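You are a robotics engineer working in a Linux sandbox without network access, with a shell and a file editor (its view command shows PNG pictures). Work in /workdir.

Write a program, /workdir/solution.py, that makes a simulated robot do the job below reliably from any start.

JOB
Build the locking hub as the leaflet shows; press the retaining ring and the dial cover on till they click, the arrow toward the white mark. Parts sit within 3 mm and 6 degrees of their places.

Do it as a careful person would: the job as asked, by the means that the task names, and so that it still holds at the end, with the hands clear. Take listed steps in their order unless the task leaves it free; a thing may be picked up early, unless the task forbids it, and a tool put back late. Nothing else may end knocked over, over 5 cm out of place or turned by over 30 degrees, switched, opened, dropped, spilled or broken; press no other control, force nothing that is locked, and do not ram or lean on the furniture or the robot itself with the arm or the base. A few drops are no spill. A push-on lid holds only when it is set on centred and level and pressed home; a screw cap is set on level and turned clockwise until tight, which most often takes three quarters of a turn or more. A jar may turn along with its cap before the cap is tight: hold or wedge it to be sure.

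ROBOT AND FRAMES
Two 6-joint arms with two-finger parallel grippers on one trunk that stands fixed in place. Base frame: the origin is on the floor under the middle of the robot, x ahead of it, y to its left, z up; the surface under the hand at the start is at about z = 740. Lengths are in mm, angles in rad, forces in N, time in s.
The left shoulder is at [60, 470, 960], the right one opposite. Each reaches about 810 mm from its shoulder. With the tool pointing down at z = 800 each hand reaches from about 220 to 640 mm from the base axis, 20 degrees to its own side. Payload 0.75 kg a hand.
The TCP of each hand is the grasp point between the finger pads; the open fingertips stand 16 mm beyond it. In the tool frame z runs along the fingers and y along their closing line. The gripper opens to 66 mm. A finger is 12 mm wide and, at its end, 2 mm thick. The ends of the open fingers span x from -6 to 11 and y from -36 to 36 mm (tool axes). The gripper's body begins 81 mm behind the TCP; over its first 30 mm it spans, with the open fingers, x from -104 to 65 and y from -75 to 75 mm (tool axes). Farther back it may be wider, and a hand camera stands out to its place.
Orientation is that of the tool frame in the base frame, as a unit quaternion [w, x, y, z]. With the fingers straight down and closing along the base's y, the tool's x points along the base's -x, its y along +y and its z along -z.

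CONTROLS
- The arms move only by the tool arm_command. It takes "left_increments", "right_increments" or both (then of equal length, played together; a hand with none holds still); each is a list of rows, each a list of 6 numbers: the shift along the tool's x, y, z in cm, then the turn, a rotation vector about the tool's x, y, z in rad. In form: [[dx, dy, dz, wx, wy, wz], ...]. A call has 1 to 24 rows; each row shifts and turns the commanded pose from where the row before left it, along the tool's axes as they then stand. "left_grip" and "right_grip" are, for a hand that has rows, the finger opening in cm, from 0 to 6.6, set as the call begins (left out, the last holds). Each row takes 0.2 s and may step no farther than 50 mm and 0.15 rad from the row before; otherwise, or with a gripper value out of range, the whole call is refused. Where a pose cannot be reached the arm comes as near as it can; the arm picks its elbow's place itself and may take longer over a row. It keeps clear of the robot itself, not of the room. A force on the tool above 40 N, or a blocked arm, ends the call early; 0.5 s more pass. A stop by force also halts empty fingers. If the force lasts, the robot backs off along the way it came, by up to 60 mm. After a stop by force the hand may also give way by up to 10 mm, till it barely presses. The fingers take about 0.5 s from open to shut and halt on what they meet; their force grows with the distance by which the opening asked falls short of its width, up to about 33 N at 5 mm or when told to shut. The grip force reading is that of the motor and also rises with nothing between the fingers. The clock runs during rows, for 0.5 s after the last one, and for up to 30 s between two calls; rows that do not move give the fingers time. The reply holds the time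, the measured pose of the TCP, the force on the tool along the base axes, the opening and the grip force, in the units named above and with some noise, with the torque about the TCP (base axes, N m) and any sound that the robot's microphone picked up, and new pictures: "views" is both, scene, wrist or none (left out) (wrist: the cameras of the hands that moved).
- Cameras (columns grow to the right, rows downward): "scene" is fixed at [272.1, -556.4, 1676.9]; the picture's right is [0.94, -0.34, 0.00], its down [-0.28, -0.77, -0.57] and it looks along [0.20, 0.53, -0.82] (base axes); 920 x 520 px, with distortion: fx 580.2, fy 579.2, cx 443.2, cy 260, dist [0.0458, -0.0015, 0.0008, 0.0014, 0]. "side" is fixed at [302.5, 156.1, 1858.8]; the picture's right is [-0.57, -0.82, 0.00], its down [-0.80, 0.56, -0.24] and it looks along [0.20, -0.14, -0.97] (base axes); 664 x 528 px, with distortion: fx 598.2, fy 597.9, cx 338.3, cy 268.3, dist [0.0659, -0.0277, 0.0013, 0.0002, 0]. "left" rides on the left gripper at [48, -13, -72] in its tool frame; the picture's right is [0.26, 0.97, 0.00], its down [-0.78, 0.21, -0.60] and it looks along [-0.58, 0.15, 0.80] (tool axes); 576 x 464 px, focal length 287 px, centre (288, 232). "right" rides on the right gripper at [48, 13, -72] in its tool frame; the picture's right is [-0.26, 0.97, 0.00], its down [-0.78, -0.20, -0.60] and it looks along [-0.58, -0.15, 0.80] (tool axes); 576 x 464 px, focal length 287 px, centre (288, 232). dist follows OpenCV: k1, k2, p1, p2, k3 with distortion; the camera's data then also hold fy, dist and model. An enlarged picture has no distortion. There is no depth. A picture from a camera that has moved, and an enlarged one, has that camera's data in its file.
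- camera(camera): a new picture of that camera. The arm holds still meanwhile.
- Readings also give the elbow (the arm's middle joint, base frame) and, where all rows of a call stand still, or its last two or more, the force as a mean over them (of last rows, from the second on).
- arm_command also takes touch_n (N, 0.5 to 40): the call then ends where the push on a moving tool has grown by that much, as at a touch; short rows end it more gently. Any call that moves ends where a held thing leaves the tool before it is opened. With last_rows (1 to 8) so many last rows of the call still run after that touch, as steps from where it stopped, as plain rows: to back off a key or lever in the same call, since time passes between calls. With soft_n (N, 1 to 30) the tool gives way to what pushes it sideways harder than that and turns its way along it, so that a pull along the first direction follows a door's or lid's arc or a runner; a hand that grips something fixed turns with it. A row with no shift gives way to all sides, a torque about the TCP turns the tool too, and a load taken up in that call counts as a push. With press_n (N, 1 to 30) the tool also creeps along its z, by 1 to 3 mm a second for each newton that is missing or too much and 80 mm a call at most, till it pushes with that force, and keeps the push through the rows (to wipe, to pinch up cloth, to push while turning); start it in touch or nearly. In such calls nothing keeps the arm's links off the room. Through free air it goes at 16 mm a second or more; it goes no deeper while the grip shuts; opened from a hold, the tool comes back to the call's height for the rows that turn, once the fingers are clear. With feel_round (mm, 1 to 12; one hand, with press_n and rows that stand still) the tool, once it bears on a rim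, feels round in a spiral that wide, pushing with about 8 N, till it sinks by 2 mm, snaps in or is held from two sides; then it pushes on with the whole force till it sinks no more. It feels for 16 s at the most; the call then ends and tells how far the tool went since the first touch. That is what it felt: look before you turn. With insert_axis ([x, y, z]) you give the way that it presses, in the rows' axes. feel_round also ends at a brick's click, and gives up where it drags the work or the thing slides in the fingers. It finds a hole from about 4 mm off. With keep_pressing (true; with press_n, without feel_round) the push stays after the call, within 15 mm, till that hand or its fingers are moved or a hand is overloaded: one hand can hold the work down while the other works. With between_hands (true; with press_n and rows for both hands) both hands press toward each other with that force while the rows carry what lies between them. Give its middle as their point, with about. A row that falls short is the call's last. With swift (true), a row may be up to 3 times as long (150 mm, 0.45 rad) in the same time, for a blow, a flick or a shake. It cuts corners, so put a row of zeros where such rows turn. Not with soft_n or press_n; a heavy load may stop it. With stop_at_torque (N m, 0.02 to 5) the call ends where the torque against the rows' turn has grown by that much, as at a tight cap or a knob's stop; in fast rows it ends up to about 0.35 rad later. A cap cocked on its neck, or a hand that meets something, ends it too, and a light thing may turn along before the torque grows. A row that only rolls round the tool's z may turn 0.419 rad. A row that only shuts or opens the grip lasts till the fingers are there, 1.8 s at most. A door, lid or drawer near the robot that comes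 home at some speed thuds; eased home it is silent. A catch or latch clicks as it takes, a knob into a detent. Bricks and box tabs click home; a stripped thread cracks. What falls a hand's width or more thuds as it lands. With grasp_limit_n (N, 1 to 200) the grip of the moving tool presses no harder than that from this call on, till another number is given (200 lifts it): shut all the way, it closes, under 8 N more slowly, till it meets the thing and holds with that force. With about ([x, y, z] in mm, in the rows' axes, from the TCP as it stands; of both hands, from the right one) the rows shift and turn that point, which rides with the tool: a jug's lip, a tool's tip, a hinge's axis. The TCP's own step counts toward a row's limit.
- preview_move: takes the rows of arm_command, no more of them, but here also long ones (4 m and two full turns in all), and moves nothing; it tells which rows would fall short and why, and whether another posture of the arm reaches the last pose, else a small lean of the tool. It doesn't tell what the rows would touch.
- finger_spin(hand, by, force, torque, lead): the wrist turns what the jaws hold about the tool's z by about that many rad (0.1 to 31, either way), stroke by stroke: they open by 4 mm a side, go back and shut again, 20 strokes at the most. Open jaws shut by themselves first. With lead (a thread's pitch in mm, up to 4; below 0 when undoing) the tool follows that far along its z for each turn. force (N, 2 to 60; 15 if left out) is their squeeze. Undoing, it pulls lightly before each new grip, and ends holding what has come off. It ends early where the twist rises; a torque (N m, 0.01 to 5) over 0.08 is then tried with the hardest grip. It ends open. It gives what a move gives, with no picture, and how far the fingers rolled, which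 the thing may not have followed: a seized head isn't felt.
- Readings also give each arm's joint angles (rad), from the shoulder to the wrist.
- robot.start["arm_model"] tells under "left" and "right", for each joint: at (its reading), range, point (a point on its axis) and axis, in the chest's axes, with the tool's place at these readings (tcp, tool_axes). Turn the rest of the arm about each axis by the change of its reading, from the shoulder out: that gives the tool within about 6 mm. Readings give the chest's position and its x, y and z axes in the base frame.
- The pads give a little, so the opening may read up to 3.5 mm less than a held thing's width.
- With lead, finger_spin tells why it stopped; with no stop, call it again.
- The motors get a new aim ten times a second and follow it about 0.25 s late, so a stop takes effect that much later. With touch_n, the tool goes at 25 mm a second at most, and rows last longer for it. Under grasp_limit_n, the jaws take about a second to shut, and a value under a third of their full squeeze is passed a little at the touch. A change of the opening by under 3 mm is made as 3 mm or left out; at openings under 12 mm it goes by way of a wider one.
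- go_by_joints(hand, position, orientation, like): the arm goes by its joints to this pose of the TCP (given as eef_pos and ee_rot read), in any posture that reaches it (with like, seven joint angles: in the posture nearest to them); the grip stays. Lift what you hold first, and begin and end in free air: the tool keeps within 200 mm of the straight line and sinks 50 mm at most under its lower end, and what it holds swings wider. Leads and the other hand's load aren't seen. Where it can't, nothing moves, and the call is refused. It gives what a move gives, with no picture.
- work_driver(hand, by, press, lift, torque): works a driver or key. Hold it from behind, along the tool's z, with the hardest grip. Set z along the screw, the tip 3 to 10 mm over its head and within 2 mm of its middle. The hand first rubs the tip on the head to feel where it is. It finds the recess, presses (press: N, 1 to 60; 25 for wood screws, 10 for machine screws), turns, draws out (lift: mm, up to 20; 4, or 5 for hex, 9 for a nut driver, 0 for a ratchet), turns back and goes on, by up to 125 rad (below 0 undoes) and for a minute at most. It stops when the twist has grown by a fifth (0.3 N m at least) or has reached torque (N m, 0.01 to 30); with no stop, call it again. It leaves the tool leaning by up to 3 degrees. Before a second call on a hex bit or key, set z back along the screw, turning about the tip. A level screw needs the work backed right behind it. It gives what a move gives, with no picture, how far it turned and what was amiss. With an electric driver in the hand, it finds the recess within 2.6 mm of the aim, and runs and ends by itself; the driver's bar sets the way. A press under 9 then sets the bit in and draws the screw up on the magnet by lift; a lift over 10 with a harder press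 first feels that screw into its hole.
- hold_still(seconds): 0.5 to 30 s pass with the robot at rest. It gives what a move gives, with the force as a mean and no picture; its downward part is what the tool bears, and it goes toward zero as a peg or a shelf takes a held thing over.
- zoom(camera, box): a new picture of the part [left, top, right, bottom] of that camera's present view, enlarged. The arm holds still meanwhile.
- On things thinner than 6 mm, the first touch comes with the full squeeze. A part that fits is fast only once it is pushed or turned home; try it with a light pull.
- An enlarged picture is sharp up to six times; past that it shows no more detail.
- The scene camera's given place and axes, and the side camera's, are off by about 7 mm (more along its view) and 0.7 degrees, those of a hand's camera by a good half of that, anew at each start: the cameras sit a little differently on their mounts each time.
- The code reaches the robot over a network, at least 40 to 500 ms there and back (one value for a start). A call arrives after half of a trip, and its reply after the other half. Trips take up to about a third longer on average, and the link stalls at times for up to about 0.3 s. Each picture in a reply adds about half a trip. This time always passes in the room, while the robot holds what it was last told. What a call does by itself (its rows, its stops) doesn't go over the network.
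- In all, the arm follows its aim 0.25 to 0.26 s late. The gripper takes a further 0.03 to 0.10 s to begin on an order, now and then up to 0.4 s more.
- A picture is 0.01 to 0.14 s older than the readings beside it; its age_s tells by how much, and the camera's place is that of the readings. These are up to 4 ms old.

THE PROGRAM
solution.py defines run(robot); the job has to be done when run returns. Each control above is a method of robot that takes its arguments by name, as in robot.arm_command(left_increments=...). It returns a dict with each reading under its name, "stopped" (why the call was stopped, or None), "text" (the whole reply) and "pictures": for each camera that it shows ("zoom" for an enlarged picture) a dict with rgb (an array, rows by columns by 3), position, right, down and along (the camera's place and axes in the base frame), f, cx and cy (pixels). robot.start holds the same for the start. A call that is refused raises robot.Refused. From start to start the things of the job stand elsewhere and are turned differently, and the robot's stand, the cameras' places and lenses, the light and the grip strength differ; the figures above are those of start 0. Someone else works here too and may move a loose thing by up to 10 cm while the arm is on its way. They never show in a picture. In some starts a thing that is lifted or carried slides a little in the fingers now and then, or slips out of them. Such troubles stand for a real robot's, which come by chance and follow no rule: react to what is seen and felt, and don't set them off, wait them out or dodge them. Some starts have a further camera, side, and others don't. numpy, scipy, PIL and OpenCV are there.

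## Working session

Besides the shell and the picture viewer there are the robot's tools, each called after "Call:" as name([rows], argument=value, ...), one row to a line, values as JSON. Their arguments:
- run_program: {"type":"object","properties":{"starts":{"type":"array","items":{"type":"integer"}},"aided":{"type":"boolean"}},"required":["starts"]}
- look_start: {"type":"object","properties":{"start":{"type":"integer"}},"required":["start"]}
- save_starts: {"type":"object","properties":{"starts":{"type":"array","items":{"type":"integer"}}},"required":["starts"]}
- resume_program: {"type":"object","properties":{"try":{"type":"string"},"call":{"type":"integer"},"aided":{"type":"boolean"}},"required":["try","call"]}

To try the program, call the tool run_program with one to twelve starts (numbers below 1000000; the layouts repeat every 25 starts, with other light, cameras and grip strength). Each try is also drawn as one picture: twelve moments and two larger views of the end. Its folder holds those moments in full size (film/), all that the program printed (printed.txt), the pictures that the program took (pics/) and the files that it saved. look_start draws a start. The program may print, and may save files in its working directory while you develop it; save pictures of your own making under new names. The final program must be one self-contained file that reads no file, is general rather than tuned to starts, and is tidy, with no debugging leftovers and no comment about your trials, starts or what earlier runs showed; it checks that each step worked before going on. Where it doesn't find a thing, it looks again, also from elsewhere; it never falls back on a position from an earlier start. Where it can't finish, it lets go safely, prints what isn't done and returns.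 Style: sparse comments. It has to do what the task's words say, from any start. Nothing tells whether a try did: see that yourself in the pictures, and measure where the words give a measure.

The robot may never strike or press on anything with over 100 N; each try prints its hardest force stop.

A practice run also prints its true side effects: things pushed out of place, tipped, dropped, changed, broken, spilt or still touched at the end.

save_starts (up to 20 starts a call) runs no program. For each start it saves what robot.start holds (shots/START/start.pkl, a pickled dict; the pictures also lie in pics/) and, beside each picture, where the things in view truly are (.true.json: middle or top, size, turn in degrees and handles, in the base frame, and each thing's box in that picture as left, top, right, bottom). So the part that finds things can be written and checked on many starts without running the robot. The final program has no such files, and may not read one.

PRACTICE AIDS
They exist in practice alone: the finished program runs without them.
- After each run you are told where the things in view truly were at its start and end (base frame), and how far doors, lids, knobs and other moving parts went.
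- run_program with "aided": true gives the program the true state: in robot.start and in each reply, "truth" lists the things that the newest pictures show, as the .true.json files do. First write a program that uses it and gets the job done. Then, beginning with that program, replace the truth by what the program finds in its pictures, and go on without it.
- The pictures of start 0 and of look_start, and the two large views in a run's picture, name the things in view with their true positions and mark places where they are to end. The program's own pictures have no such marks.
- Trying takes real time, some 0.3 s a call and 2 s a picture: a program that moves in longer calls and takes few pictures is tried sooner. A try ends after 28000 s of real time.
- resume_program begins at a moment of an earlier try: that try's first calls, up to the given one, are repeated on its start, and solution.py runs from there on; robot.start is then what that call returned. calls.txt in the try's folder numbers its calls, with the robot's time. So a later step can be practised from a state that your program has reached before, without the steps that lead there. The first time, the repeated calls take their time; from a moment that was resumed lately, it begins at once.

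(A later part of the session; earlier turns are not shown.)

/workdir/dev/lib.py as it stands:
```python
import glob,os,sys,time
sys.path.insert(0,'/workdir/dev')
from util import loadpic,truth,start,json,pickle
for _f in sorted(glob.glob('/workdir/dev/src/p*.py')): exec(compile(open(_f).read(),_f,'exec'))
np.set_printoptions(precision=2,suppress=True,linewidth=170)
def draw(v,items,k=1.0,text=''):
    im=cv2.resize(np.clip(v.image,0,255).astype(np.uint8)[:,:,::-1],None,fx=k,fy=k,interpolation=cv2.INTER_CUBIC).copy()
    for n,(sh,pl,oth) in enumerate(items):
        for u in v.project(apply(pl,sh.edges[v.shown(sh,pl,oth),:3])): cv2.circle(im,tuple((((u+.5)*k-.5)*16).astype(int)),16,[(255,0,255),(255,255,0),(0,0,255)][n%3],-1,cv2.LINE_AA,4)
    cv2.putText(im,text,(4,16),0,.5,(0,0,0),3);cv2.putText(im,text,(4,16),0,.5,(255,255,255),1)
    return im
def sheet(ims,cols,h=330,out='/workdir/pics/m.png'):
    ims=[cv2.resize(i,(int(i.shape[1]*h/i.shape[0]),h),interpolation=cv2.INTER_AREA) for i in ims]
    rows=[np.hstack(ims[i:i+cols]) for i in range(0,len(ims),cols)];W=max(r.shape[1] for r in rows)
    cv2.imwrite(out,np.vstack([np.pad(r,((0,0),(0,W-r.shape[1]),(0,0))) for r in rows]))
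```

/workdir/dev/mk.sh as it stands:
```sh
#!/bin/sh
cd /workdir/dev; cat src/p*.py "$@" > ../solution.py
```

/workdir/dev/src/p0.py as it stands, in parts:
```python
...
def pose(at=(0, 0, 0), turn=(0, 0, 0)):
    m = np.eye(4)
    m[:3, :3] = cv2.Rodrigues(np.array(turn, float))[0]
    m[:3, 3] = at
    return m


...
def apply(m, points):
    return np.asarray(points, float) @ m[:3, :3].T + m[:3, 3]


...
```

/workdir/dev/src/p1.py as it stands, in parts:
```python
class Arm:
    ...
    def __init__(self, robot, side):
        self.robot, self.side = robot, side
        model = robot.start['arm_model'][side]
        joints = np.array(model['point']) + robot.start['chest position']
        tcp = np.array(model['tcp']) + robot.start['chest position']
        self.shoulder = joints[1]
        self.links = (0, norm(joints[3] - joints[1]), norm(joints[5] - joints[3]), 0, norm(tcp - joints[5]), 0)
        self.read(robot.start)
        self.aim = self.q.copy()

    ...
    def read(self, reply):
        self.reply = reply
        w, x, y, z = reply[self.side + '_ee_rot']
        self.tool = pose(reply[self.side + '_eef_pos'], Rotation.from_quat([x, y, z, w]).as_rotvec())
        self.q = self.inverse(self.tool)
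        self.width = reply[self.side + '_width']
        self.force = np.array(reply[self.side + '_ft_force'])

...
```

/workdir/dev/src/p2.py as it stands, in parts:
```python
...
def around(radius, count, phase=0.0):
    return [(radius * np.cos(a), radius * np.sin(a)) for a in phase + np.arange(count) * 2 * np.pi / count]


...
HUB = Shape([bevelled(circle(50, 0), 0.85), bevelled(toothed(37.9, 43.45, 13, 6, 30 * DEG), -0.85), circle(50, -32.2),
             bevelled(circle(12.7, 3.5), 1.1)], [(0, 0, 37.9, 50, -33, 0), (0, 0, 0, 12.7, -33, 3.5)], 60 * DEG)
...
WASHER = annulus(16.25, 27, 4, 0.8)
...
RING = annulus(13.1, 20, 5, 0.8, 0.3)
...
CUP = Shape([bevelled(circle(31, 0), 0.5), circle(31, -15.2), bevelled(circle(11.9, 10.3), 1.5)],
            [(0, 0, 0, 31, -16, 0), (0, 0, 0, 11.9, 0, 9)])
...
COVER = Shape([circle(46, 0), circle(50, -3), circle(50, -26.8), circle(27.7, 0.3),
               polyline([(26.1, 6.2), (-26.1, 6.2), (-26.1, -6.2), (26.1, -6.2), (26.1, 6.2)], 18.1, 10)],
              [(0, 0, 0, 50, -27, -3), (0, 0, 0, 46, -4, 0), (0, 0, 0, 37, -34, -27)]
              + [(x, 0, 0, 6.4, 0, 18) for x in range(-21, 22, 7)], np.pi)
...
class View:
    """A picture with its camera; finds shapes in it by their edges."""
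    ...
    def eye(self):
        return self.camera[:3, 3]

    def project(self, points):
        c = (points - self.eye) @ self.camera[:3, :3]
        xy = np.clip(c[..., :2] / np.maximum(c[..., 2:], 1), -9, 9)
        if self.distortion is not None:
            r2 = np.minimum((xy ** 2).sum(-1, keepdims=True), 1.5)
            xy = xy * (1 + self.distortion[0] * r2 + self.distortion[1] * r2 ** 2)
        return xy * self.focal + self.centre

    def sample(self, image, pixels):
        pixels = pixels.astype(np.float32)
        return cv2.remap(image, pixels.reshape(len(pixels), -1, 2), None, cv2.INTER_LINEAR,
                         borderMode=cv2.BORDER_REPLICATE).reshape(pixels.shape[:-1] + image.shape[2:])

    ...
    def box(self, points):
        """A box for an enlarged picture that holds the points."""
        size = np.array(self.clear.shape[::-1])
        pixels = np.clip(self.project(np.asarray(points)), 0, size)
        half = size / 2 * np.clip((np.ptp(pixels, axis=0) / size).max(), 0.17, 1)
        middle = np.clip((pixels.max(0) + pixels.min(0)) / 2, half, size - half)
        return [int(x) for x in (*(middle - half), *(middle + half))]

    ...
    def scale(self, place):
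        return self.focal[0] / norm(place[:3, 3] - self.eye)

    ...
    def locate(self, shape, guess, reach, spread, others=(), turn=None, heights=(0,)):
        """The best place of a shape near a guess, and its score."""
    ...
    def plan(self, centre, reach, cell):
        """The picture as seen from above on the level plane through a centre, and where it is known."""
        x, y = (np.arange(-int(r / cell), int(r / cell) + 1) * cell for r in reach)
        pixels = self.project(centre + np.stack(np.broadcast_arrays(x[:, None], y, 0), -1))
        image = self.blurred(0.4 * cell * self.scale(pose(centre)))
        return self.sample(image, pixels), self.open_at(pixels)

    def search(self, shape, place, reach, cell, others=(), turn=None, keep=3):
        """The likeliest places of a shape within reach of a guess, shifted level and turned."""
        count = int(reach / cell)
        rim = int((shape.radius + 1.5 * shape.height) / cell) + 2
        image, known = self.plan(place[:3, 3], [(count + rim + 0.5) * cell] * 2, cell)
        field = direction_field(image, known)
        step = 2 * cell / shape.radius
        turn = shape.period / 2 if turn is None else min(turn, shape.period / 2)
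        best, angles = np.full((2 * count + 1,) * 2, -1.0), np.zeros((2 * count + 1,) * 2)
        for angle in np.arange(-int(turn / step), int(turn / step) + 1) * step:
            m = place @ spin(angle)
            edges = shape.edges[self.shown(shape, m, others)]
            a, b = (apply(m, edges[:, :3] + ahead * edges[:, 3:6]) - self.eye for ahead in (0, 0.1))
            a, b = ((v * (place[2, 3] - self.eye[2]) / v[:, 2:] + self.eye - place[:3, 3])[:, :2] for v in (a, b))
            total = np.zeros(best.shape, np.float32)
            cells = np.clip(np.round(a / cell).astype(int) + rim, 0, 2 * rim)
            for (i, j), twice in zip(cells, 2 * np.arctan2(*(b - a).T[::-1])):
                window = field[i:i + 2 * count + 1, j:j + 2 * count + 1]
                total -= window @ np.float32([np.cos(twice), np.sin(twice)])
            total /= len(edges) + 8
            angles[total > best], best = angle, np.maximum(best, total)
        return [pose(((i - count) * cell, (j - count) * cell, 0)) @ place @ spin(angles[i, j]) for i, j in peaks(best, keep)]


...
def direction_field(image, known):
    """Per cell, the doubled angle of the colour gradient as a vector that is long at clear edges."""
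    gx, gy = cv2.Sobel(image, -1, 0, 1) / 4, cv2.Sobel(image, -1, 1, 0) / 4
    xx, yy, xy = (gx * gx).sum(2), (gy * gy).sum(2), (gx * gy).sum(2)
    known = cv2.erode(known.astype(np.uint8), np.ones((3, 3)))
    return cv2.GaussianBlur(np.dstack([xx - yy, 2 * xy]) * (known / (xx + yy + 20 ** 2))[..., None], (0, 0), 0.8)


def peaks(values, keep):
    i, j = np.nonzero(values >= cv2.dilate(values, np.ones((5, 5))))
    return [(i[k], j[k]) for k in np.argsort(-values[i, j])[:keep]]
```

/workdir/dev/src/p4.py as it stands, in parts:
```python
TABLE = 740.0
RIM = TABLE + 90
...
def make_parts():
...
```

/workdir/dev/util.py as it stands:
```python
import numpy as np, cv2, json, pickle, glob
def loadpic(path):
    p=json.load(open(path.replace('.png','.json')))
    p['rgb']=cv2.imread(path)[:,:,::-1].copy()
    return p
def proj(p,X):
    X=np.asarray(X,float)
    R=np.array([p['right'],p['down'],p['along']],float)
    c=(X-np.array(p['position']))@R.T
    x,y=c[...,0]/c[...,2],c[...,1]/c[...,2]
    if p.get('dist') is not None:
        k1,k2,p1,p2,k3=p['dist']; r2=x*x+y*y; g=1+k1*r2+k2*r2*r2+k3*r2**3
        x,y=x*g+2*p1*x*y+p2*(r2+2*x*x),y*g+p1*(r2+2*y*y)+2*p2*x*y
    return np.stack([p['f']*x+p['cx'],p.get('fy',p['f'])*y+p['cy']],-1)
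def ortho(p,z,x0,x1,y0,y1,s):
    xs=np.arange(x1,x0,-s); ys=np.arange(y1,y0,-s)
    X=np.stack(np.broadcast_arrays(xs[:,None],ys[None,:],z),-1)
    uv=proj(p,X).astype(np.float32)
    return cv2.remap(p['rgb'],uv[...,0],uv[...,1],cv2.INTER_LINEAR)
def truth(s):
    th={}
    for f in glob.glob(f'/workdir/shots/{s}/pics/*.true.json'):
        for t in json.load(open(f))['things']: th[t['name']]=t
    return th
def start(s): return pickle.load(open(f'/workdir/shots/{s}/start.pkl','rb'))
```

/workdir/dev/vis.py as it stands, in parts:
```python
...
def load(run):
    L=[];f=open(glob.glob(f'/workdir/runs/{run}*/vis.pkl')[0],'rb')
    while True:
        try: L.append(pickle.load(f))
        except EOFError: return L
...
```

```bash
cd /workdir/dev; python3 - <<'EOF'
def sub(f,a,b):
    s=open(f).read();assert s.count(a)==1,(f,a,s.count(a));open(f,'w').write(s.replace(a,b))
sub('src/p2.py','''    def search(self''','''    def scan(self, shape, centre, reach, keep, cell=1.5):
        """Places in a wide level field where the round outline of a shape may be."""
        image, known = self.plan(centre, np.add(reach, shape.radius), cell)
        span = np.arange(-int(shape.radius / cell) - 2, int(shape.radius / cell) + 3) * cell
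        z = span[:, None] + 1j * span
        rings = sum(np.exp(-((abs(z) - r) / cell) ** 2) for r in shape.tubes[0, 2:4] if r)
        kernel = rings / rings.sum() * np.exp(2j * np.angle(z))
        field = direction_field(image, known)
        fit = cv2.filter2D(field[..., 0], -1, kernel.real) + cv2.filter2D(field[..., 1], -1, kernel.imag)
        middle = (np.array(fit.shape) - 1) / 2
        return [pose(centre + (*(cell * (peak - middle)), 0)) for peak in peaks(fit, keep, 15)]

    def search(self''')
sub('src/p2.py','''def peaks(values, keep):
    i, j = np.nonzero(values >= cv2.dilate(values, np.ones((5, 5))))''','''def peaks(values, keep, apart=5):
    i, j = np.nonzero(values >= cv2.dilate(values, np.ones((apart, apart))))''')
EOF
cat > t4.py <<'EOF'
from lib import *
parts=make_parts();R={p.name:[] for p in parts};t0=time.time()
for s in range(20):
    st=start(s);T=truth(s)
    for cam in ('scene','side'):
        if cam not in st['pictures']: continue
        v=View(st['pictures'][cam]);J=json.load(open(f'/workdir/shots/{s}/pics/000_{cam}.true.json'))['things'];J={t['name']:t for t in J}
        for p in parts:
            if p.name not in J: R[p.name].append('-');continue
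            b=J[p.name]['box'];c=np.array([(b[0]+b[2])/2,(b[1]+b[3])/2])
            z=TABLE+p.shape.height+(20 if p.shape in(WASHER,RING) else 0)
            C=v.scan(p.shape,np.array([500,-100,z]),(260,520),12)
            d=[norm(v.project(apply(m,(0,0,-p.shape.height/2+p.handle/2)))-c)/v.scale(m) for m in C]
            k=[i for i,x in enumerate(d) if x<14]
            R[p.name].append('%x'%k[0] if k else 'X')
print(time.time()-t0)
for n,r in R.items(): print('%15s'%n,' '.join(r))
EOF
python3 t4.py
```

```text
Traceback (most recent call last):
  File "/workdir/dev/t4.py", line 10, in <module>
    b=J[p.name]['box'];c=np.array([(b[0]+b[2])/2,(b[1]+b[3])/2])
      ~~~~~~~~~^^^^^^^
KeyError: 'box'
```

```bash
cd /workdir/dev; sed -i "s/if p.name not in J:/if 'box' not in J.get(p.name,{}):/" t4.py; python3 t4.py
```

```text
26.114624977111816
  thrust washer 0 0 0 0 0 0 0 0 0 0 0 0 0 1 0 0 0 0 6 X 5 0 0 0 0 0 0 0 0 0 0 0 X 0 0 0 X 0 0 0
     drive gear 4 4 3 5 3 a 5 X 2 4 X 8 1 4 2 6 2 4 1 3 0 3 2 X 1 2 1 4 5 9 1 3 b 5 1 1 6 2 6 7
 retaining ring 0 0 0 0 0 0 0 0 0 0 0 0 0 0 0 0 0 0 X 0 4 0 0 0 0 0 0 0 0 0 0 0 0 0 0 4 X 0 0 0
  return spring 2 3 1 1 1 3 2 3 9 3 1 3 1 X 2 2 2 1 3 2 1 3 3 3 2 4 2 3 1 3 2 3 2 3 1 4 2 2 2 4
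    clutch ring 2 X 3 X X 3 4 6 1 0 0 7 a 9 a 3 1 X 0 0 4 4 1 0 1 3 0 b a 1 3 4 2 1 0 1 0 2 0 0
        cam cup 0 0 0 0 X 0 0 0 0 0 1 0 0 1 X 0 0 0 0 0 0 0 0 0 0 0 0 0 0 0 0 0 0 0 0 0 0 0 0 0
    dial spring 2 3 3 1 7 - 2 2 1 4 X X 1 3 3 1 2 2 5 X 2 2 5 3 1 3 2 3 6 3 5 3 2 4 3 2 2 2 2 3
     dial cover 0 1 1 1 0 1 1 0 1 1 0 1 1 1 1 1 0 1 1 1 1 1 1 2 1 0 1 0 0 1 1 1 0 1 1 1 1 0 0 1
```

```bash
cd /workdir/dev; python3 - <<'EOF'
import glob,cv2,json
for f in sorted(glob.glob('/workdir/runs/00[1-6]*/pics/*zoom.png'))[:8]:
    j=json.load(open(f.replace('.png','.json')));print(f,cv2.imread(f).shape,{k:j[k] for k in j if k in('f','cx','cy','box','camera')})
import pickle
for s in range(20):
    p=pickle.load(open(f'/workdir/shots/{s}/start.pkl','rb'))['pictures']
    print(s,[(k,p[k]['rgb'].shape[:2],round(p[k]['f']),[round(x) for x in p[k]['position']]) for k in p if k in('scene','side')],p['left']['rgb'].shape[:2],p['left']['f'])
EOF
```

```text
/workdir/runs/002_start0/pics/001_zoom.png (524, 664, 3) {'f': 1430.1, 'cx': 564.3, 'cy': 636.7}
/workdir/runs/002_start0/pics/002_zoom.png (524, 664, 3) {'f': 2872.4, 'cx': 1155.8, 'cy': 1086.6}
/workdir/runs/002_start0/pics/003_zoom.png (524, 664, 3) {'f': 2881.1, 'cx': 778.3, 'cy': 1186.0}
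/workdir/runs/002_start0/pics/004_zoom.png (524, 664, 3) {'f': 2898.5, 'cx': 492.6, 'cy': 1287.2}
/workdir/runs/002_start0/pics/005_zoom.png (524, 664, 3) {'f': 2855.4, 'cx': 964.6, 'cy': 705.6}
/workdir/runs/002_start0/pics/006_zoom.png (524, 664, 3) {'f': 2866.1, 'cx': 634.1, 'cy': 945.4}
/workdir/runs/002_start0/pics/007_zoom.png (524, 664, 3) {'f': 2878.9, 'cx': 347.6, 'cy': 1043.9}
/workdir/runs/002_start0/pics/008_zoom.png (524, 664, 3) {'f': 2238.0, 'cx': 288.2, 'cy': 367.6}
0 [('scene', (520, 920), 580, [272, -556, 1677]), ('side', (528, 664), 598, [302, 156, 1859])] (464, 576) 286.7
1 [('scene', (520, 920), 593, [283, -818, 1536]), ('side', (528, 664), 619, [290, -42, 1813])] (464, 576) 286.7
2 [('scene', (520, 920), 560, [309, 580, 1420]), ('side', (528, 664), 631, [284, -248, 1793])] (464, 576) 286.7
3 [('scene', (520, 920), 625, [351, -907, 1448]), ('side', (528, 664), 495, [276, -166, 1798])] (464, 576) 286.7
4 [('scene', (520, 920), 698, [174, -1059, 1537]), ('side', (528, 664), 495, [556, -175, 1801])] (464, 576) 286.7
5 [('scene', (520, 920), 698, [-238, -752, 1755]), ('side', (528, 664), 593, [277, -110, 1815])] (464, 576) 286.7
6 [('scene', (520, 920), 586, [139, -822, 1374]), ('side', (528, 664), 465, [339, -47, 1800])] (464, 576) 286.7
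7 [('scene', (520, 920), 698, [-27, 670, 2271]), ('side', (528, 664), 572, [322, -145, 1807])] (464, 576) 286.7
8 [('scene', (520, 920), 572, [395, -888, 1481]), ('side', (528, 664), 613, [285, -219, 1844])] (464, 576) 286.7
9 [('scene', (520, 920), 698, [-76, -1335, 2023]), ('side', (528, 664), 574, [296, -204, 1830])] (464, 576) 286.7
10 [('scene', (520, 920), 698, [57, -1056, 1802]), ('side', (528, 664), 598, [549, -92, 1870])] (464, 576) 286.7
11 [('scene', (520, 920), 698, [115, -1099, 1522]), ('side', (528, 664), 534, [353, -169, 1772])] (464, 576) 286.7
12 [('scene', (520, 920), 577, [67, -822, 1401]), ('side', (528, 664), 528, [242, -194, 1818])] (464, 576) 286.7
13 [('scene', (520, 920), 698, [21, -1123, 1810]), ('side', (528, 664), 595, [256, -302, 1863])] (464, 576) 286.7
14 [('scene', (520, 920), 698, [124, 615, 1860]), ('side', (528, 664), 706, [135, -350, 2204])] (464, 576) 286.7
15 [('scene', (520, 920), 515, [115, 862, 1682]), ('side', (528, 664), 706, [630, 108, 2056])] (464, 576) 286.7
16 [('scene', (520, 920), 694, [195, -796, 1439]), ('side', (528, 664), 706, [162, -477, 2095])] (464, 576) 286.7
17 [('scene', (520, 920), 514, [228, -815, 1502]), ('side', (528, 664), 530, [289, 65, 1823])] (464, 576) 286.7
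18 [('scene', (520, 920), 698, [-78, -1430, 1772]), ('side', (528, 664), 557, [306, -231, 1814])] (464, 576) 286.7
19 [('scene', (520, 920), 493, [127, -757, 1555]), ('side', (528, 664), 484, [229, -199, 1851])] (464, 576) 286.7
```

```bash
cd /workdir/dev; cat > e10.py <<'EOF'

def run(robot):
    for cam in ('scene','side'):
        whole=View(robot.start['pictures'][cam])
        for x in (370,630):
            for y in (-440,-100,240):
                robot.zoom(camera=cam,box=whole.box([(x+u,y+v,z) for u in(-170,170) for v in(-210,210) for z in(740,790)]))
EOF
./mk.sh e10.py
```

```text
(no output)
```

Call:
run_program(starts=[0,1,2,3,4,5,6,7,9,11,15,18])

```text
start 0: the program ran to its end; ended at 2 s after 12 calls; force stops 0; side effects: none; picture: runs/022_start0/film.png
truly, at the start (base frame, mm): thrust washer middle [539.0, 275.0, 762.0], turned -65.0 degrees; drive gear middle [576.0, 364.0, 759.0], turned -170.0 degrees; return spring middle [374.0, -4.0, 747.0], turned -129.0 degrees; dial spring middle [412.0, -87.0, 746.0], turned -127.0 degrees; clutch ring middle [498.0, -266.0, 746.0], turned 100.0 degrees; cam cup middle [380.0, -301.0, 753.0], turned -125.0 degrees; retaining ring middle [577.0, 193.0, 762.0], turned -65.0 degrees; dial cover middle [651.0, -325.0, 766.0], turned -162.0 degrees
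truly, at the end (base frame, mm): thrust washer middle [539.0, 275.0, 762.0], turned -65.0 degrees; drive gear middle [576.0, 364.0, 759.0], turned -170.0 degrees; return spring middle [374.0, -4.0, 747.0], turned -129.0 degrees; dial spring middle [412.0, -87.0, 746.0], turned -127.0 degrees; clutch ring middle [498.0, -266.0, 746.0], turned 100.0 degrees; cam cup middle [380.0, -301.0, 753.0], turned -125.0 degrees; retaining ring middle [577.0, 193.0, 762.0], turned -65.0 degrees; dial cover middle [651.0, -325.0, 766.0], turned -162.0 degrees

start 1: the program ran to its end; ended at 5 s after 12 calls; force stops 0; side effects: none; picture: runs/022_start1/film.png
truly, at the start (base frame, mm): thrust washer middle [538.0, 194.0, 762.0], turned -122.0 degrees; drive gear middle [413.0, -60.0, 753.0], turned -6.0 degrees; return spring middle [602.0, 124.0, 757.0], turned -60.0 degrees; dial spring middle [414.0, -241.0, 746.0], turned -20.0 degrees; clutch ring middle [640.0, -363.0, 746.0], turned -23.0 degrees; cam cup middle [333.0, -391.0, 753.0], turned -8.0 degrees; retaining ring middle [491.0, 117.0, 762.0], turned -122.0 degrees; dial cover middle [617.0, -504.0, 766.0], turned 25.0 degrees; parts board middle [562.0, 127.0, 750.0], turned -122.0 degrees
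truly, at the end (base frame, mm): thrust washer middle [538.0, 194.0, 762.0], turned -122.0 degrees; drive gear middle [413.0, -60.0, 753.0], turned -6.0 degrees; return spring middle [602.0, 124.0, 757.0], turned -60.0 degrees; dial spring middle [414.0, -241.0, 746.0], turned -20.0 degrees; clutch ring middle [640.0, -363.0, 746.0], turned -23.0 degrees; cam cup middle [333.0, -391.0, 753.0], turned -8.0 degrees; retaining ring middle [491.0, 117.0, 762.0], turned -122.0 degrees; dial cover middle [617.0, -504.0, 766.0], turned 25.0 degrees; parts board middle [562.0, 127.0, 750.0], turned -122.0 degrees

start 2: the program ran to its end; ended at 3 s after 12 calls; force stops 0; side effects: none; picture: runs/022_start2/film.png
truly, at the start (base frame, mm): thrust washer middle [486.0, 193.0, 762.0], turned -111.0 degrees; drive gear middle [638.0, 89.0, 759.0], turned -133.0 degrees; return spring middle [365.0, -49.0, 747.0], turned 149.0 degrees; dial spring middle [453.0, -337.0, 746.0], turned 101.0 degrees; clutch ring middle [590.0, -312.0, 746.0], turned -13.0 degrees; cam cup middle [355.0, -214.0, 753.0], turned 49.0 degrees; retaining ring middle [453.0, 109.0, 762.0], turned -111.0 degrees; dial cover middle [537.0, -441.0, 766.0], turned 73.0 degrees; parts board middle [521.0, 131.0, 750.0], turned -111.0 degrees
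truly, at the end (base frame, mm): thrust washer middle [486.0, 193.0, 762.0], turned -111.0 degrees; drive gear middle [638.0, 89.0, 759.0], turned -133.0 degrees; return spring middle [365.0, -49.0, 747.0], turned 149.0 degrees; dial spring middle [453.0, -337.0, 746.0], turned 101.0 degrees; clutch ring middle [590.0, -312.0, 746.0], turned -13.0 degrees; cam cup middle [355.0, -214.0, 753.0], turned 49.0 degrees; retaining ring middle [453.0, 109.0, 762.0], turned -111.0 degrees; dial cover middle [537.0, -441.0, 766.0], turned 73.0 degrees; parts board middle [521.0, 131.0, 750.0], turned -111.0 degrees

start 3: the program ran to its end; ended at 6 s after 12 calls; force stops 0; side effects: none; picture: runs/022_start3/film.png
truly, at the start (base frame, mm): thrust washer middle [523.0, 71.0, 762.0], turned -83.0 degrees; drive gear middle [406.0, -128.0, 753.0], turned 116.0 degrees; return spring middle [353.0, 12.0, 747.0], turned -168.0 degrees; dial spring middle [523.0, -398.0, 746.0], turned 65.0 degrees; clutch ring middle [345.0, -238.0, 746.0], turned 179.0 degrees; cam cup middle [605.0, -485.0, 753.0], turned 164.0 degrees; retaining ring middle [534.0, -19.0, 762.0], turned -83.0 degrees; dial cover middle [405.0, -434.0, 766.0], turned -98.0 degrees; parts board middle [583.0, 33.0, 750.0], turned -83.0 degrees
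truly, at the end (base frame, mm): thrust washer middle [523.0, 71.0, 762.0], turned -83.0 degrees; drive gear middle [406.0, -128.0, 753.0], turned 116.0 degrees; return spring middle [353.0, 12.0, 747.0], turned -168.0 degrees; dial spring middle [523.0, -398.0, 746.0], turned 65.0 degrees; clutch ring middle [345.0, -238.0, 746.0], turned 179.0 degrees; cam cup middle [605.0, -485.0, 753.0], turned 164.0 degrees; retaining ring middle [534.0, -19.0, 762.0], turned -83.0 degrees; dial cover middle [405.0, -434.0, 766.0], turned -98.0 degrees; parts board middle [583.0, 33.0, 750.0], turned -83.0 degrees

start 4: the program ran to its end; ended at 4 s after 12 calls; force stops 0; side effects: none; picture: runs/022_start4/film.png
truly, at the start (base frame, mm): thrust washer middle [505.0, 244.0, 762.0], turned -87.0 degrees; drive gear middle [378.0, 22.0, 753.0], turned -101.0 degrees; return spring middle [679.0, 237.0, 755.0], turned 79.0 degrees; dial spring middle [324.0, -343.0, 746.0], turned 118.0 degrees; clutch ring middle [522.0, -273.0, 746.0], turned -159.0 degrees; cam cup middle [328.0, -188.0, 753.0], turned 54.0 degrees; retaining ring middle [510.0, 155.0, 762.0], turned -87.0 degrees; dial cover middle [701.0, -312.0, 766.0], turned 91.0 degrees; parts board middle [563.0, 203.0, 750.0], turned -87.0 degrees
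truly, at the end (base frame, mm): thrust washer middle [505.0, 244.0, 762.0], turned -87.0 degrees; drive gear middle [378.0, 22.0, 753.0], turned -101.0 degrees; return spring middle [679.0, 237.0, 755.0], turned 79.0 degrees; dial spring middle [324.0, -343.0, 746.0], turned 118.0 degrees; clutch ring middle [522.0, -273.0, 746.0], turned -159.0 degrees; cam cup middle [328.0, -188.0, 753.0], turned 54.0 degrees; retaining ring middle [510.0, 155.0, 762.0], turned -87.0 degrees; dial cover middle [701.0, -312.0, 766.0], turned 91.0 degrees; parts board middle [563.0, 203.0, 750.0], turned -87.0 degrees

start 5: the program ran to its end; ended at 6 s after 12 calls; force stops 0; side effects: none; picture: runs/022_start5/film.png
truly, at the start (base frame, mm): thrust washer middle [461.0, 218.0, 762.0], turned -65.0 degrees; drive gear middle [662.0, 199.0, 761.0], turned 129.0 degrees; return spring middle [355.0, 4.0, 747.0], turned -169.0 degrees; dial spring middle [368.0, -238.0, 746.0], turned 57.0 degrees; clutch ring middle [640.0, -336.0, 746.0], turned -153.0 degrees; cam cup middle [347.0, -129.0, 753.0], turned 129.0 degrees; retaining ring middle [499.0, 136.0, 762.0], turned -65.0 degrees; dial cover middle [456.0, -374.0, 766.0], turned 138.0 degrees; parts board middle [530.0, 200.0, 750.0], turned -65.0 degrees
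truly, at the end (base frame, mm): thrust washer middle [461.0, 218.0, 762.0], turned -65.0 degrees; drive gear middle [662.0, 199.0, 761.0], turned 129.0 degrees; return spring middle [355.0, 4.0, 747.0], turned -169.0 degrees; dial spring middle [368.0, -238.0, 746.0], turned 57.0 degrees; clutch ring middle [640.0, -336.0, 746.0], turned -153.0 degrees; cam cup middle [347.0, -129.0, 753.0], turned 129.0 degrees; retaining ring middle [499.0, 136.0, 762.0], turned -65.0 degrees; dial cover middle [456.0, -374.0, 766.0], turned 138.0 degrees; parts board middle [530.0, 200.0, 750.0], turned -65.0 degrees

start 6: the program ran to its end; ended at 3 s after 12 calls; force stops 0; side effects: none; picture: runs/022_start6/film.png
truly, at the start (base frame, mm): thrust washer middle [426.0, 168.0, 762.0], turned -84.0 degrees; drive gear middle [496.0, 215.0, 763.0], turned -9.0 degrees; return spring middle [404.0, -171.0, 747.0], turned -51.0 degrees; dial spring middle [500.0, -499.0, 746.0], turned 70.0 degrees; clutch ring middle [672.0, -354.0, 746.0], turned 54.0 degrees; cam cup middle [346.0, -330.0, 753.0], turned -74.0 degrees; retaining ring middle [436.0, 79.0, 762.0], turned -84.0 degrees; dial cover middle [508.0, -371.0, 766.0], turned -118.0 degrees; parts board middle [486.0, 129.0, 750.0], turned -84.0 degrees
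truly, at the end (base frame, mm): thrust washer middle [426.0, 168.0, 762.0], turned -84.0 degrees; drive gear middle [496.0, 215.0, 763.0], turned -9.0 degrees; return spring middle [404.0, -171.0, 747.0], turned -51.0 degrees; dial spring middle [500.0, -499.0, 746.0], turned 70.0 degrees; clutch ring middle [672.0, -354.0, 746.0], turned 54.0 degrees; cam cup middle [346.0, -330.0, 753.0], turned -74.0 degrees; retaining ring middle [436.0, 79.0, 762.0], turned -84.0 degrees; dial cover middle [508.0, -371.0, 766.0], turned -118.0 degrees; parts board middle [486.0, 129.0, 750.0], turned -84.0 degrees

start 7: the program ran to its end; ended at 1 s after 12 calls; force stops 0; side effects: none; picture: runs/022_start7/film.png
truly, at the start (base frame, mm): thrust washer middle [467.0, 229.0, 762.0], turned -87.0 degrees; drive gear middle [406.0, 143.0, 760.0], turned 2.0 degrees; return spring middle [664.0, 148.0, 752.0], turned 119.0 degrees; dial spring middle [326.0, 29.0, 746.0], turned -53.0 degrees; clutch ring middle [589.0, -293.0, 746.0], turned 37.0 degrees; cam cup middle [445.0, -265.0, 753.0], turned -178.0 degrees; retaining ring middle [472.0, 139.0, 762.0], turned -87.0 degrees; dial cover middle [550.0, -443.0, 766.0], turned 157.0 degrees; parts board middle [525.0, 187.0, 750.0], turned -87.0 degrees
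truly, at the end (base frame, mm): thrust washer middle [467.0, 229.0, 762.0], turned -87.0 degrees; drive gear middle [406.0, 143.0, 760.0], turned 2.0 degrees; return spring middle [664.0, 148.0, 752.0], turned 119.0 degrees; dial spring middle [326.0, 29.0, 746.0], turned -53.0 degrees; clutch ring middle [589.0, -293.0, 746.0], turned 37.0 degrees; cam cup middle [445.0, -265.0, 753.0], turned -178.0 degrees; retaining ring middle [472.0, 139.0, 762.0], turned -87.0 degrees; dial cover middle [550.0, -443.0, 766.0], turned 157.0 degrees; parts board middle [525.0, 187.0, 750.0], turned -87.0 degrees

start 9: the program ran to its end; ended at 7 s after 12 calls; force stops 0; side effects: none; picture: runs/022_start9/film.png
truly, at the start (base frame, mm): thrust washer middle [438.0, 170.0, 762.0], turned -76.0 degrees; drive gear middle [579.0, -28.0, 758.0], turned 123.0 degrees; return spring middle [388.0, -114.0, 747.0], turned 100.0 degrees; dial spring middle [407.0, -199.0, 746.0], turned -136.0 degrees; clutch ring middle [548.0, -384.0, 746.0], turned 79.0 degrees; cam cup middle [410.0, -404.0, 753.0], turned -91.0 degrees; retaining ring middle [460.0, 83.0, 762.0], turned -76.0 degrees; dial cover middle [539.0, -538.0, 766.0], turned 111.0 degrees; parts board middle [502.0, 140.0, 750.0], turned -76.0 degrees
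truly, at the end (base frame, mm): thrust washer middle [438.0, 170.0, 762.0], turned -76.0 degrees; drive gear middle [579.0, -28.0, 758.0], turned 123.0 degrees; return spring middle [388.0, -114.0, 747.0], turned 100.0 degrees; dial spring middle [407.0, -199.0, 746.0], turned -136.0 degrees; clutch ring middle [548.0, -384.0, 746.0], turned 79.0 degrees; cam cup middle [410.0, -404.0, 753.0], turned -91.0 degrees; retaining ring middle [460.0, 83.0, 762.0], turned -76.0 degrees; dial cover middle [539.0, -538.0, 766.0], turned 111.0 degrees; parts board middle [502.0, 140.0, 750.0], turned -76.0 degrees

start 11: the program ran to its end; ended at 3 s after 12 calls; force stops 0; side effects: none; picture: runs/022_start11/film.png
truly, at the start (base frame, mm): thrust washer middle [485.0, 182.0, 762.0], turned -93.0 degrees; drive gear middle [341.0, -167.0, 753.0], turned -140.0 degrees; return spring middle [522.0, -12.0, 747.0], turned 73.0 degrees; dial spring middle [710.0, -210.0, 746.0], turned -123.0 degrees; clutch ring middle [490.0, -328.0, 746.0], turned 78.0 degrees; cam cup middle [533.0, -430.0, 753.0], turned -82.0 degrees; retaining ring middle [480.0, 92.0, 762.0], turned -93.0 degrees; dial cover middle [680.0, -347.0, 766.0], turned 169.0 degrees; parts board middle [538.0, 134.0, 750.0], turned -93.0 degrees
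truly, at the end (base frame, mm): thrust washer middle [485.0, 182.0, 762.0], turned -93.0 degrees; drive gear middle [341.0, -167.0, 753.0], turned -140.0 degrees; return spring middle [522.0, -12.0, 747.0], turned 73.0 degrees; dial spring middle [710.0, -210.0, 746.0], turned -123.0 degrees; clutch ring middle [490.0, -328.0, 746.0], turned 78.0 degrees; cam cup middle [533.0, -430.0, 753.0], turned -82.0 degrees; retaining ring middle [480.0, 92.0, 762.0], turned -93.0 degrees; dial cover middle [680.0, -347.0, 766.0], turned 169.0 degrees; parts board middle [538.0, 134.0, 750.0], turned -93.0 degrees

start 15: the program ran to its end; ended at 4 s after 12 calls; force stops 0; side effects: none; picture: runs/022_start15/film.png
truly, at the start (base frame, mm): thrust washer middle [553.0, 189.0, 762.0], turned -107.0 degrees; drive gear middle [690.0, 124.0, 763.0], turned -2.0 degrees; return spring middle [377.0, -121.0, 747.0], turned -39.0 degrees; dial spring middle [410.0, 31.0, 746.0], turned 149.0 degrees; clutch ring middle [484.0, -335.0, 746.0], turned -1.0 degrees; cam cup middle [326.0, -347.0, 753.0], turned 46.0 degrees; retaining ring middle [527.0, 103.0, 762.0], turned -107.0 degrees; dial cover middle [678.0, -481.0, 766.0], turned -3.0 degrees
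truly, at the end (base frame, mm): thrust washer middle [553.0, 189.0, 762.0], turned -107.0 degrees; drive gear middle [690.0, 124.0, 763.0], turned -2.0 degrees; return spring middle [377.0, -121.0, 747.0], turned -39.0 degrees; dial spring middle [410.0, 31.0, 746.0], turned 149.0 degrees; clutch ring middle [484.0, -335.0, 746.0], turned -1.0 degrees; cam cup middle [326.0, -347.0, 753.0], turned 46.0 degrees; retaining ring middle [527.0, 103.0, 762.0], turned -107.0 degrees; dial cover middle [678.0, -481.0, 766.0], turned -3.0 degrees

start 18: the program ran to its end; ended at 2 s after 12 calls; force stops 0; side effects: none; picture: runs/022_start18/film.png
truly, at the start (base frame, mm): thrust washer middle [520.0, 216.0, 762.0], turned -94.0 degrees; drive gear middle [609.0, 247.0, 763.0], turned -140.0 degrees; return spring middle [398.0, -9.0, 747.0], turned 6.0 degrees; dial spring middle [686.0, -346.0, 746.0], turned 79.0 degrees; clutch ring middle [495.0, -472.0, 746.0], turned 93.0 degrees; cam cup middle [339.0, -375.0, 753.0], turned 83.0 degrees; retaining ring middle [515.0, 126.0, 762.0], turned -94.0 degrees; dial cover middle [617.0, -433.0, 766.0], turned 0.0 degrees; parts board middle [572.0, 168.0, 750.0], turned -94.0 degrees
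truly, at the end (base frame, mm): thrust washer middle [520.0, 216.0, 762.0], turned -94.0 degrees; drive gear middle [609.0, 247.0, 763.0], turned -140.0 degrees; return spring middle [398.0, -9.0, 747.0], turned 6.0 degrees; dial spring middle [686.0, -346.0, 746.0], turned 79.0 degrees; clutch ring middle [495.0, -472.0, 746.0], turned 93.0 degrees; cam cup middle [339.0, -375.0, 753.0], turned 83.0 degrees; retaining ring middle [515.0, 126.0, 762.0], turned -94.0 degrees; dial cover middle [617.0, -433.0, 766.0], turned 0.0 degrees; parts board middle [572.0, 168.0, 750.0], turned -94.0 degrees
```

```bash
cd /workdir/dev; cat > t5.py <<'EOF'
from lib import *
from multiprocessing import Pool
parts=make_parts();items=[(p.name,p.shape,TABLE+p.shape.height+(20 if p.shape in(WASHER,RING) else 0)) for p in parts]+[('hub',HUB,RIM)]
def one(s):
    F=sorted(glob.glob(f'/workdir/runs/022_start{s}/pics/*zoom.png'));out=[];t0=time.time()
    for c,cam in enumerate(('scene','side')):
        for k,(x,y) in enumerate([(x,y) for x in(370,630) for y in(-440,-100,240)]):
            v=View(loadpic(F[6*c+k]))
            for n,sh,z in items:
                for r,g in enumerate(v.scan(sh,np.array([x,y,z]),(140,180),5)):
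                    sc,m=v.locate(sh,g,9,(5,5,2,.1))
                    P=v.project(apply(m,[(u,w,0) for u,w in around(sh.tubes[0,2:4].mean(),24)]))
                    out.append((s,cam,k,n,r,sc,m,np.median(v.sample(v.image,P),0),np.median(v.image[::8,::8].reshape(-1,3),0),v.scale(m)))
    print(s,time.time()-t0);return out
if __name__=='__main__':
    R=sum(Pool(2).map(one,[0,1,2,3,4,5,6,7,9,11,15,18]),[]);pickle.dump(R,open('R.pkl','wb'))
EOF
OMP_NUM_THREADS=1 timeout 560 python3 t5.py
```

```text
(no output)
```

```bash
cd /workdir/dev; ls -la R.pkl; cat > t6.py <<'EOF'
from lib import *
import cProfile,pstats
parts=make_parts();items=[(p.name,p.shape,TABLE+p.shape.height+(20 if p.shape in(WASHER,RING) else 0)) for p in parts]+[('hub',HUB,RIM)]
F=sorted(glob.glob(f'/workdir/runs/022_start3/pics/*zoom.png'));v=View(loadpic(F[1]))
def go():
  for n,sh,z in items:
    t=time.time();G=v.scan(sh,np.array([370,-100,z]),(140,180),5);t1=time.time()
    S=[v.locate(sh,g,9,(5,5,2,.1)) for g in G];print(n,'%.2f %.2f'%(t1-t,time.time()-t1),[(round(float(s),2),m[:2,3].round().tolist()) for s,m in S])
cProfile.run('go()','prof');pstats.Stats('prof').sort_stats('tottime').print_stats(8)
EOF
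timeout 200 python3 t6.py | cut -c1-200 | grep -v '^$'
```

```text
thrust washer 0.04 1.42 [(0.56, [367.0, -29.0]), (0.82, [532.0, 54.0]), (0.36, [415.0, -165.0]), (0.31, [360.0, -266.0]), (0.26, [415.0, -136.0])]
drive gear 0.02 1.86 [(0.13, [374.0, -30.0]), (0.16, [531.0, 42.0]), (0.15, [411.0, -170.0]), (0.11, [351.0, -286.0]), (0.68, [415.0, -141.0])]
retaining ring 0.03 1.90 [(0.47, [372.0, -30.0]), (0.34, [415.0, -142.0]), (0.3, [417.0, -170.0]), (0.23, [357.0, -272.0]), (0.57, [526.0, 51.0])]
return spring 0.03 1.32 [(0.85, [364.0, 5.0]), (0.6, [364.0, -10.0]), (0.55, [530.0, 65.0]), (0.22, [355.0, -273.0]), (0.19, [408.0, -153.0])]
clutch ring 0.03 3.06 [(0.19, [363.0, -13.0]), (0.17, [541.0, 59.0]), (0.19, [352.0, -265.0]), (0.15, [547.0, -25.0]), (0.12, [517.0, -275.0])]
cam cup 0.03 1.75 [(0.71, [364.0, -3.0]), (0.67, [364.0, -8.0]), (0.56, [529.0, 63.0]), (0.26, [354.0, -273.0]), (0.34, [358.0, -245.0])]
dial spring 0.02 1.59 [(0.2, [416.0, -128.0]), (0.4, [376.0, -16.0]), (0.21, [413.0, -157.0]), (0.36, [524.0, -34.0]), (0.24, [486.0, 75.0])]
dial cover 0.03 4.63 [(0.33, [519.0, 12.0]), (0.23, [515.0, 40.0]), (0.24, [527.0, -72.0]), (0.27, [531.0, -37.0]), (0.2, [349.0, -276.0])]
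hub 0.02 2.55 [(0.2, [519.0, -131.0]), (0.19, [502.0, -65.0]), (0.18, [567.0, -228.0]), (0.25, [516.0, -108.0]), (0.2, [523.0, -56.0])]
Sun Jan  3 03:29:47 2027    prof
         3034054 function calls in 20.338 seconds
   Ordered by: internal time
   List reduced from 191 to 8 due to restriction <8>
   ncalls  tottime  percall  cumtime  percall filename:lineno(function)
     2484    5.942    0.002    5.942    0.002 {GaussianBlur}
       88    3.552    0.040    5.354    0.061 /workdir/dev/src/p2.py:264(search)
   101253    1.467    0.000    1.467    0.000 {method 'reduce' of 'numpy.ufunc' objects}
    49215    1.027    0.000    1.429    0.000 /workdir/dev/src/p2.py:117(project)
     1830    0.656    0.000    7.061    0.004 /workdir/dev/src/p2.py:190(nearest_edges)
    62100    0.499    0.000    0.522    0.000 /workdir/dev/src/p0.py:30(apply)
      460    0.496    0.001   13.129    0.029 /workdir/dev/src/p2.py:202(refine)
    40658    0.409    0.000    0.409    0.000 {Rodrigues}ls: cannot access 'R.pkl': No such file or directory
```

```bash
cd /workdir/dev; cat > t5.py <<'EOF'
from lib import *
cv2.setNumThreads(1)
parts=make_parts();out=[]
for s in [0,1,2,3,4,5,6,7,9,11,15,18]:
    F=sorted(glob.glob(f'/workdir/runs/022_start{s}/pics/*zoom.png'));T=truth(s);st=start(s)
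    for c,cam in enumerate(('scene','side')):
        W=View(st['pictures'][cam]);J={t['name']:t for t in json.load(open(f'/workdir/shots/{s}/pics/000_{cam}.true.json'))['things']}
        im,kn=W.plan(np.array([500,-100,740.]),(220,480),5);tab=np.median(im[kn],0)
        for p in parts:
            if 'box' not in J.get(p.name,{}): continue
            t=J[p.name];b=t['box'];px=np.array([(b[0]+b[2])/2,(b[1]+b[3])/2]);ray=W.camera[:3,:3]@np.r_[(px-W.centre)/W.focal,1]
            g=np.array(t['centre'],float)
            for _ in range(5):
                Jm=np.array([(W.project(g+d)-W.project(g)) for d in np.eye(3)[:2]]).T;g[:2]+=np.linalg.solve(Jm,px-W.project(g))
            g[2]+=p.shape.height/2-p.handle/2
            k=3*int(g[0]>500)+int(np.clip((g[1]+610)//340,0,2));v=View(loadpic(F[6*c+k]))
            sc,m=v.locate(p.shape,pose(g),9,(5,5,2,.15))
            r=20 if p.shape in(CUP,COVER) else p.shape.tubes[0,2:4].mean()
            col=v.sample(v.image,v.project(apply(m,[(u,w,0) for u,w in around(r,24)])))
            out.append((s,cam,k,p.name,sc,m,col,tab,v.scale(m),t['tilt']))
pickle.dump(out,open('R.pkl','wb'))
EOF
timeout 500 python3 t5.py; cat > t6.py <<'EOF'
from lib import *
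R=pickle.load(open('R.pkl','rb'))
def ch(c): c=np.log(np.array(c)+8);return np.array([c[0]-c[1],c[2]-c[1],c[1]])
print('table',np.percentile([ch(r[7]) for r in R],[0,10,50,90,100],axis=0).T)
for p in make_parts():
    A=[r for r in R if r[3]==p.name];print(p.name,'scores',' '.join('%.2f'%r[4] for r in sorted(A,key=lambda r:r[4])[:12]))
    C=np.array([ch(np.median(r[6],0))-ch(r[7]) for r in A if r[4]>.45]);print('   ',*np.percentile(C,[0,10,50,90,100],axis=0).T)
print(sorted(round(r[8],2) for r in R)[::20])
EOF
python3 t6.py
```

```text
table [[-0.02  0.05  0.14  0.17  0.19]
 [-0.36 -0.34 -0.26 -0.18 -0.12]
 [ 4.64  4.67  4.82  5.05  5.1 ]]
thrust washer scores 0.22 0.27 0.55 0.64 0.66 0.72 0.80 0.82 0.83 0.83 0.84 0.84
    [-0.13 -0.09  0.17  0.26  0.28] [-0.57 -0.47 -0.34 -0.02  0.26] [-0.58 -0.44  0.09  0.63  0.71]
drive gear scores 0.09 0.28 0.35 0.41 0.42 0.42 0.56 0.59 0.64 0.64 0.65 0.66
    [-0.14 -0.13 -0.11 -0.08 -0.08] [0.16 0.18 0.21 0.26 0.28] [-0.53 -0.39  0.03  0.39  0.46]
retaining ring scores 0.41 0.41 0.80 0.82 0.82 0.82 0.83 0.84 0.85 0.86 0.86 0.89
    [-0.17 -0.16 -0.08  0.01  0.03] [-0.61 -0.52 -0.14  0.23  0.24] [-0.3  -0.15  0.59  0.83  0.86]
return spring scores 0.50 0.61 0.70 0.71 0.72 0.76 0.82 0.82 0.82 0.83 0.83 0.83
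    [-0.8  -0.71 -0.62 -0.57 -0.46] [-0.37 -0.32 -0.24 -0.16 -0.1 ] [-0.09  0.05  0.18  0.31  0.34]
clutch ring scores 0.41 0.42 0.59 0.60 0.74 0.76 0.79 0.80 0.81 0.82 0.83 0.83
    [-0.16 -0.15 -0.13 -0.11 -0.09] [0.16 0.18 0.22 0.26 0.3 ] [-0.52 -0.07  0.32  0.58  0.81]
cam cup scores 0.27 0.35 0.51 0.58 0.71 0.76 0.77 0.78 0.79 0.81 0.82 0.83
    [-0.17 -0.14 -0.12 -0.1  -0.1 ] [0.14 0.15 0.17 0.2  0.22] [0.4  0.45 0.57 0.67 0.72]
dial spring scores 0.30 0.32 0.34 0.73 0.77 0.78 0.78 0.80 0.81 0.81 0.82 0.83
    [-0.01 -0.    0.01  0.03  0.04] [-0.96 -0.82 -0.64 -0.57 -0.41] [0.23 0.3  0.36 0.49 0.55]
dial cover scores 0.60 0.60 0.61 0.73 0.73 0.74 0.74 0.74 0.75 0.75 0.76 0.76
    [0.67 0.87 0.99 1.21 1.38] [0.08 0.12 0.15 0.18 0.19] [-1.27 -0.94 -0.7  -0.56 -0.43]
[np.float64(0.89), np.float64(0.96), np.float64(0.99), np.float64(1.05), np.float64(1.13), np.float64(1.18), np.float64(1.27), np.float64(1.38), np.float64(1.51), np.float64(1.71)]
```

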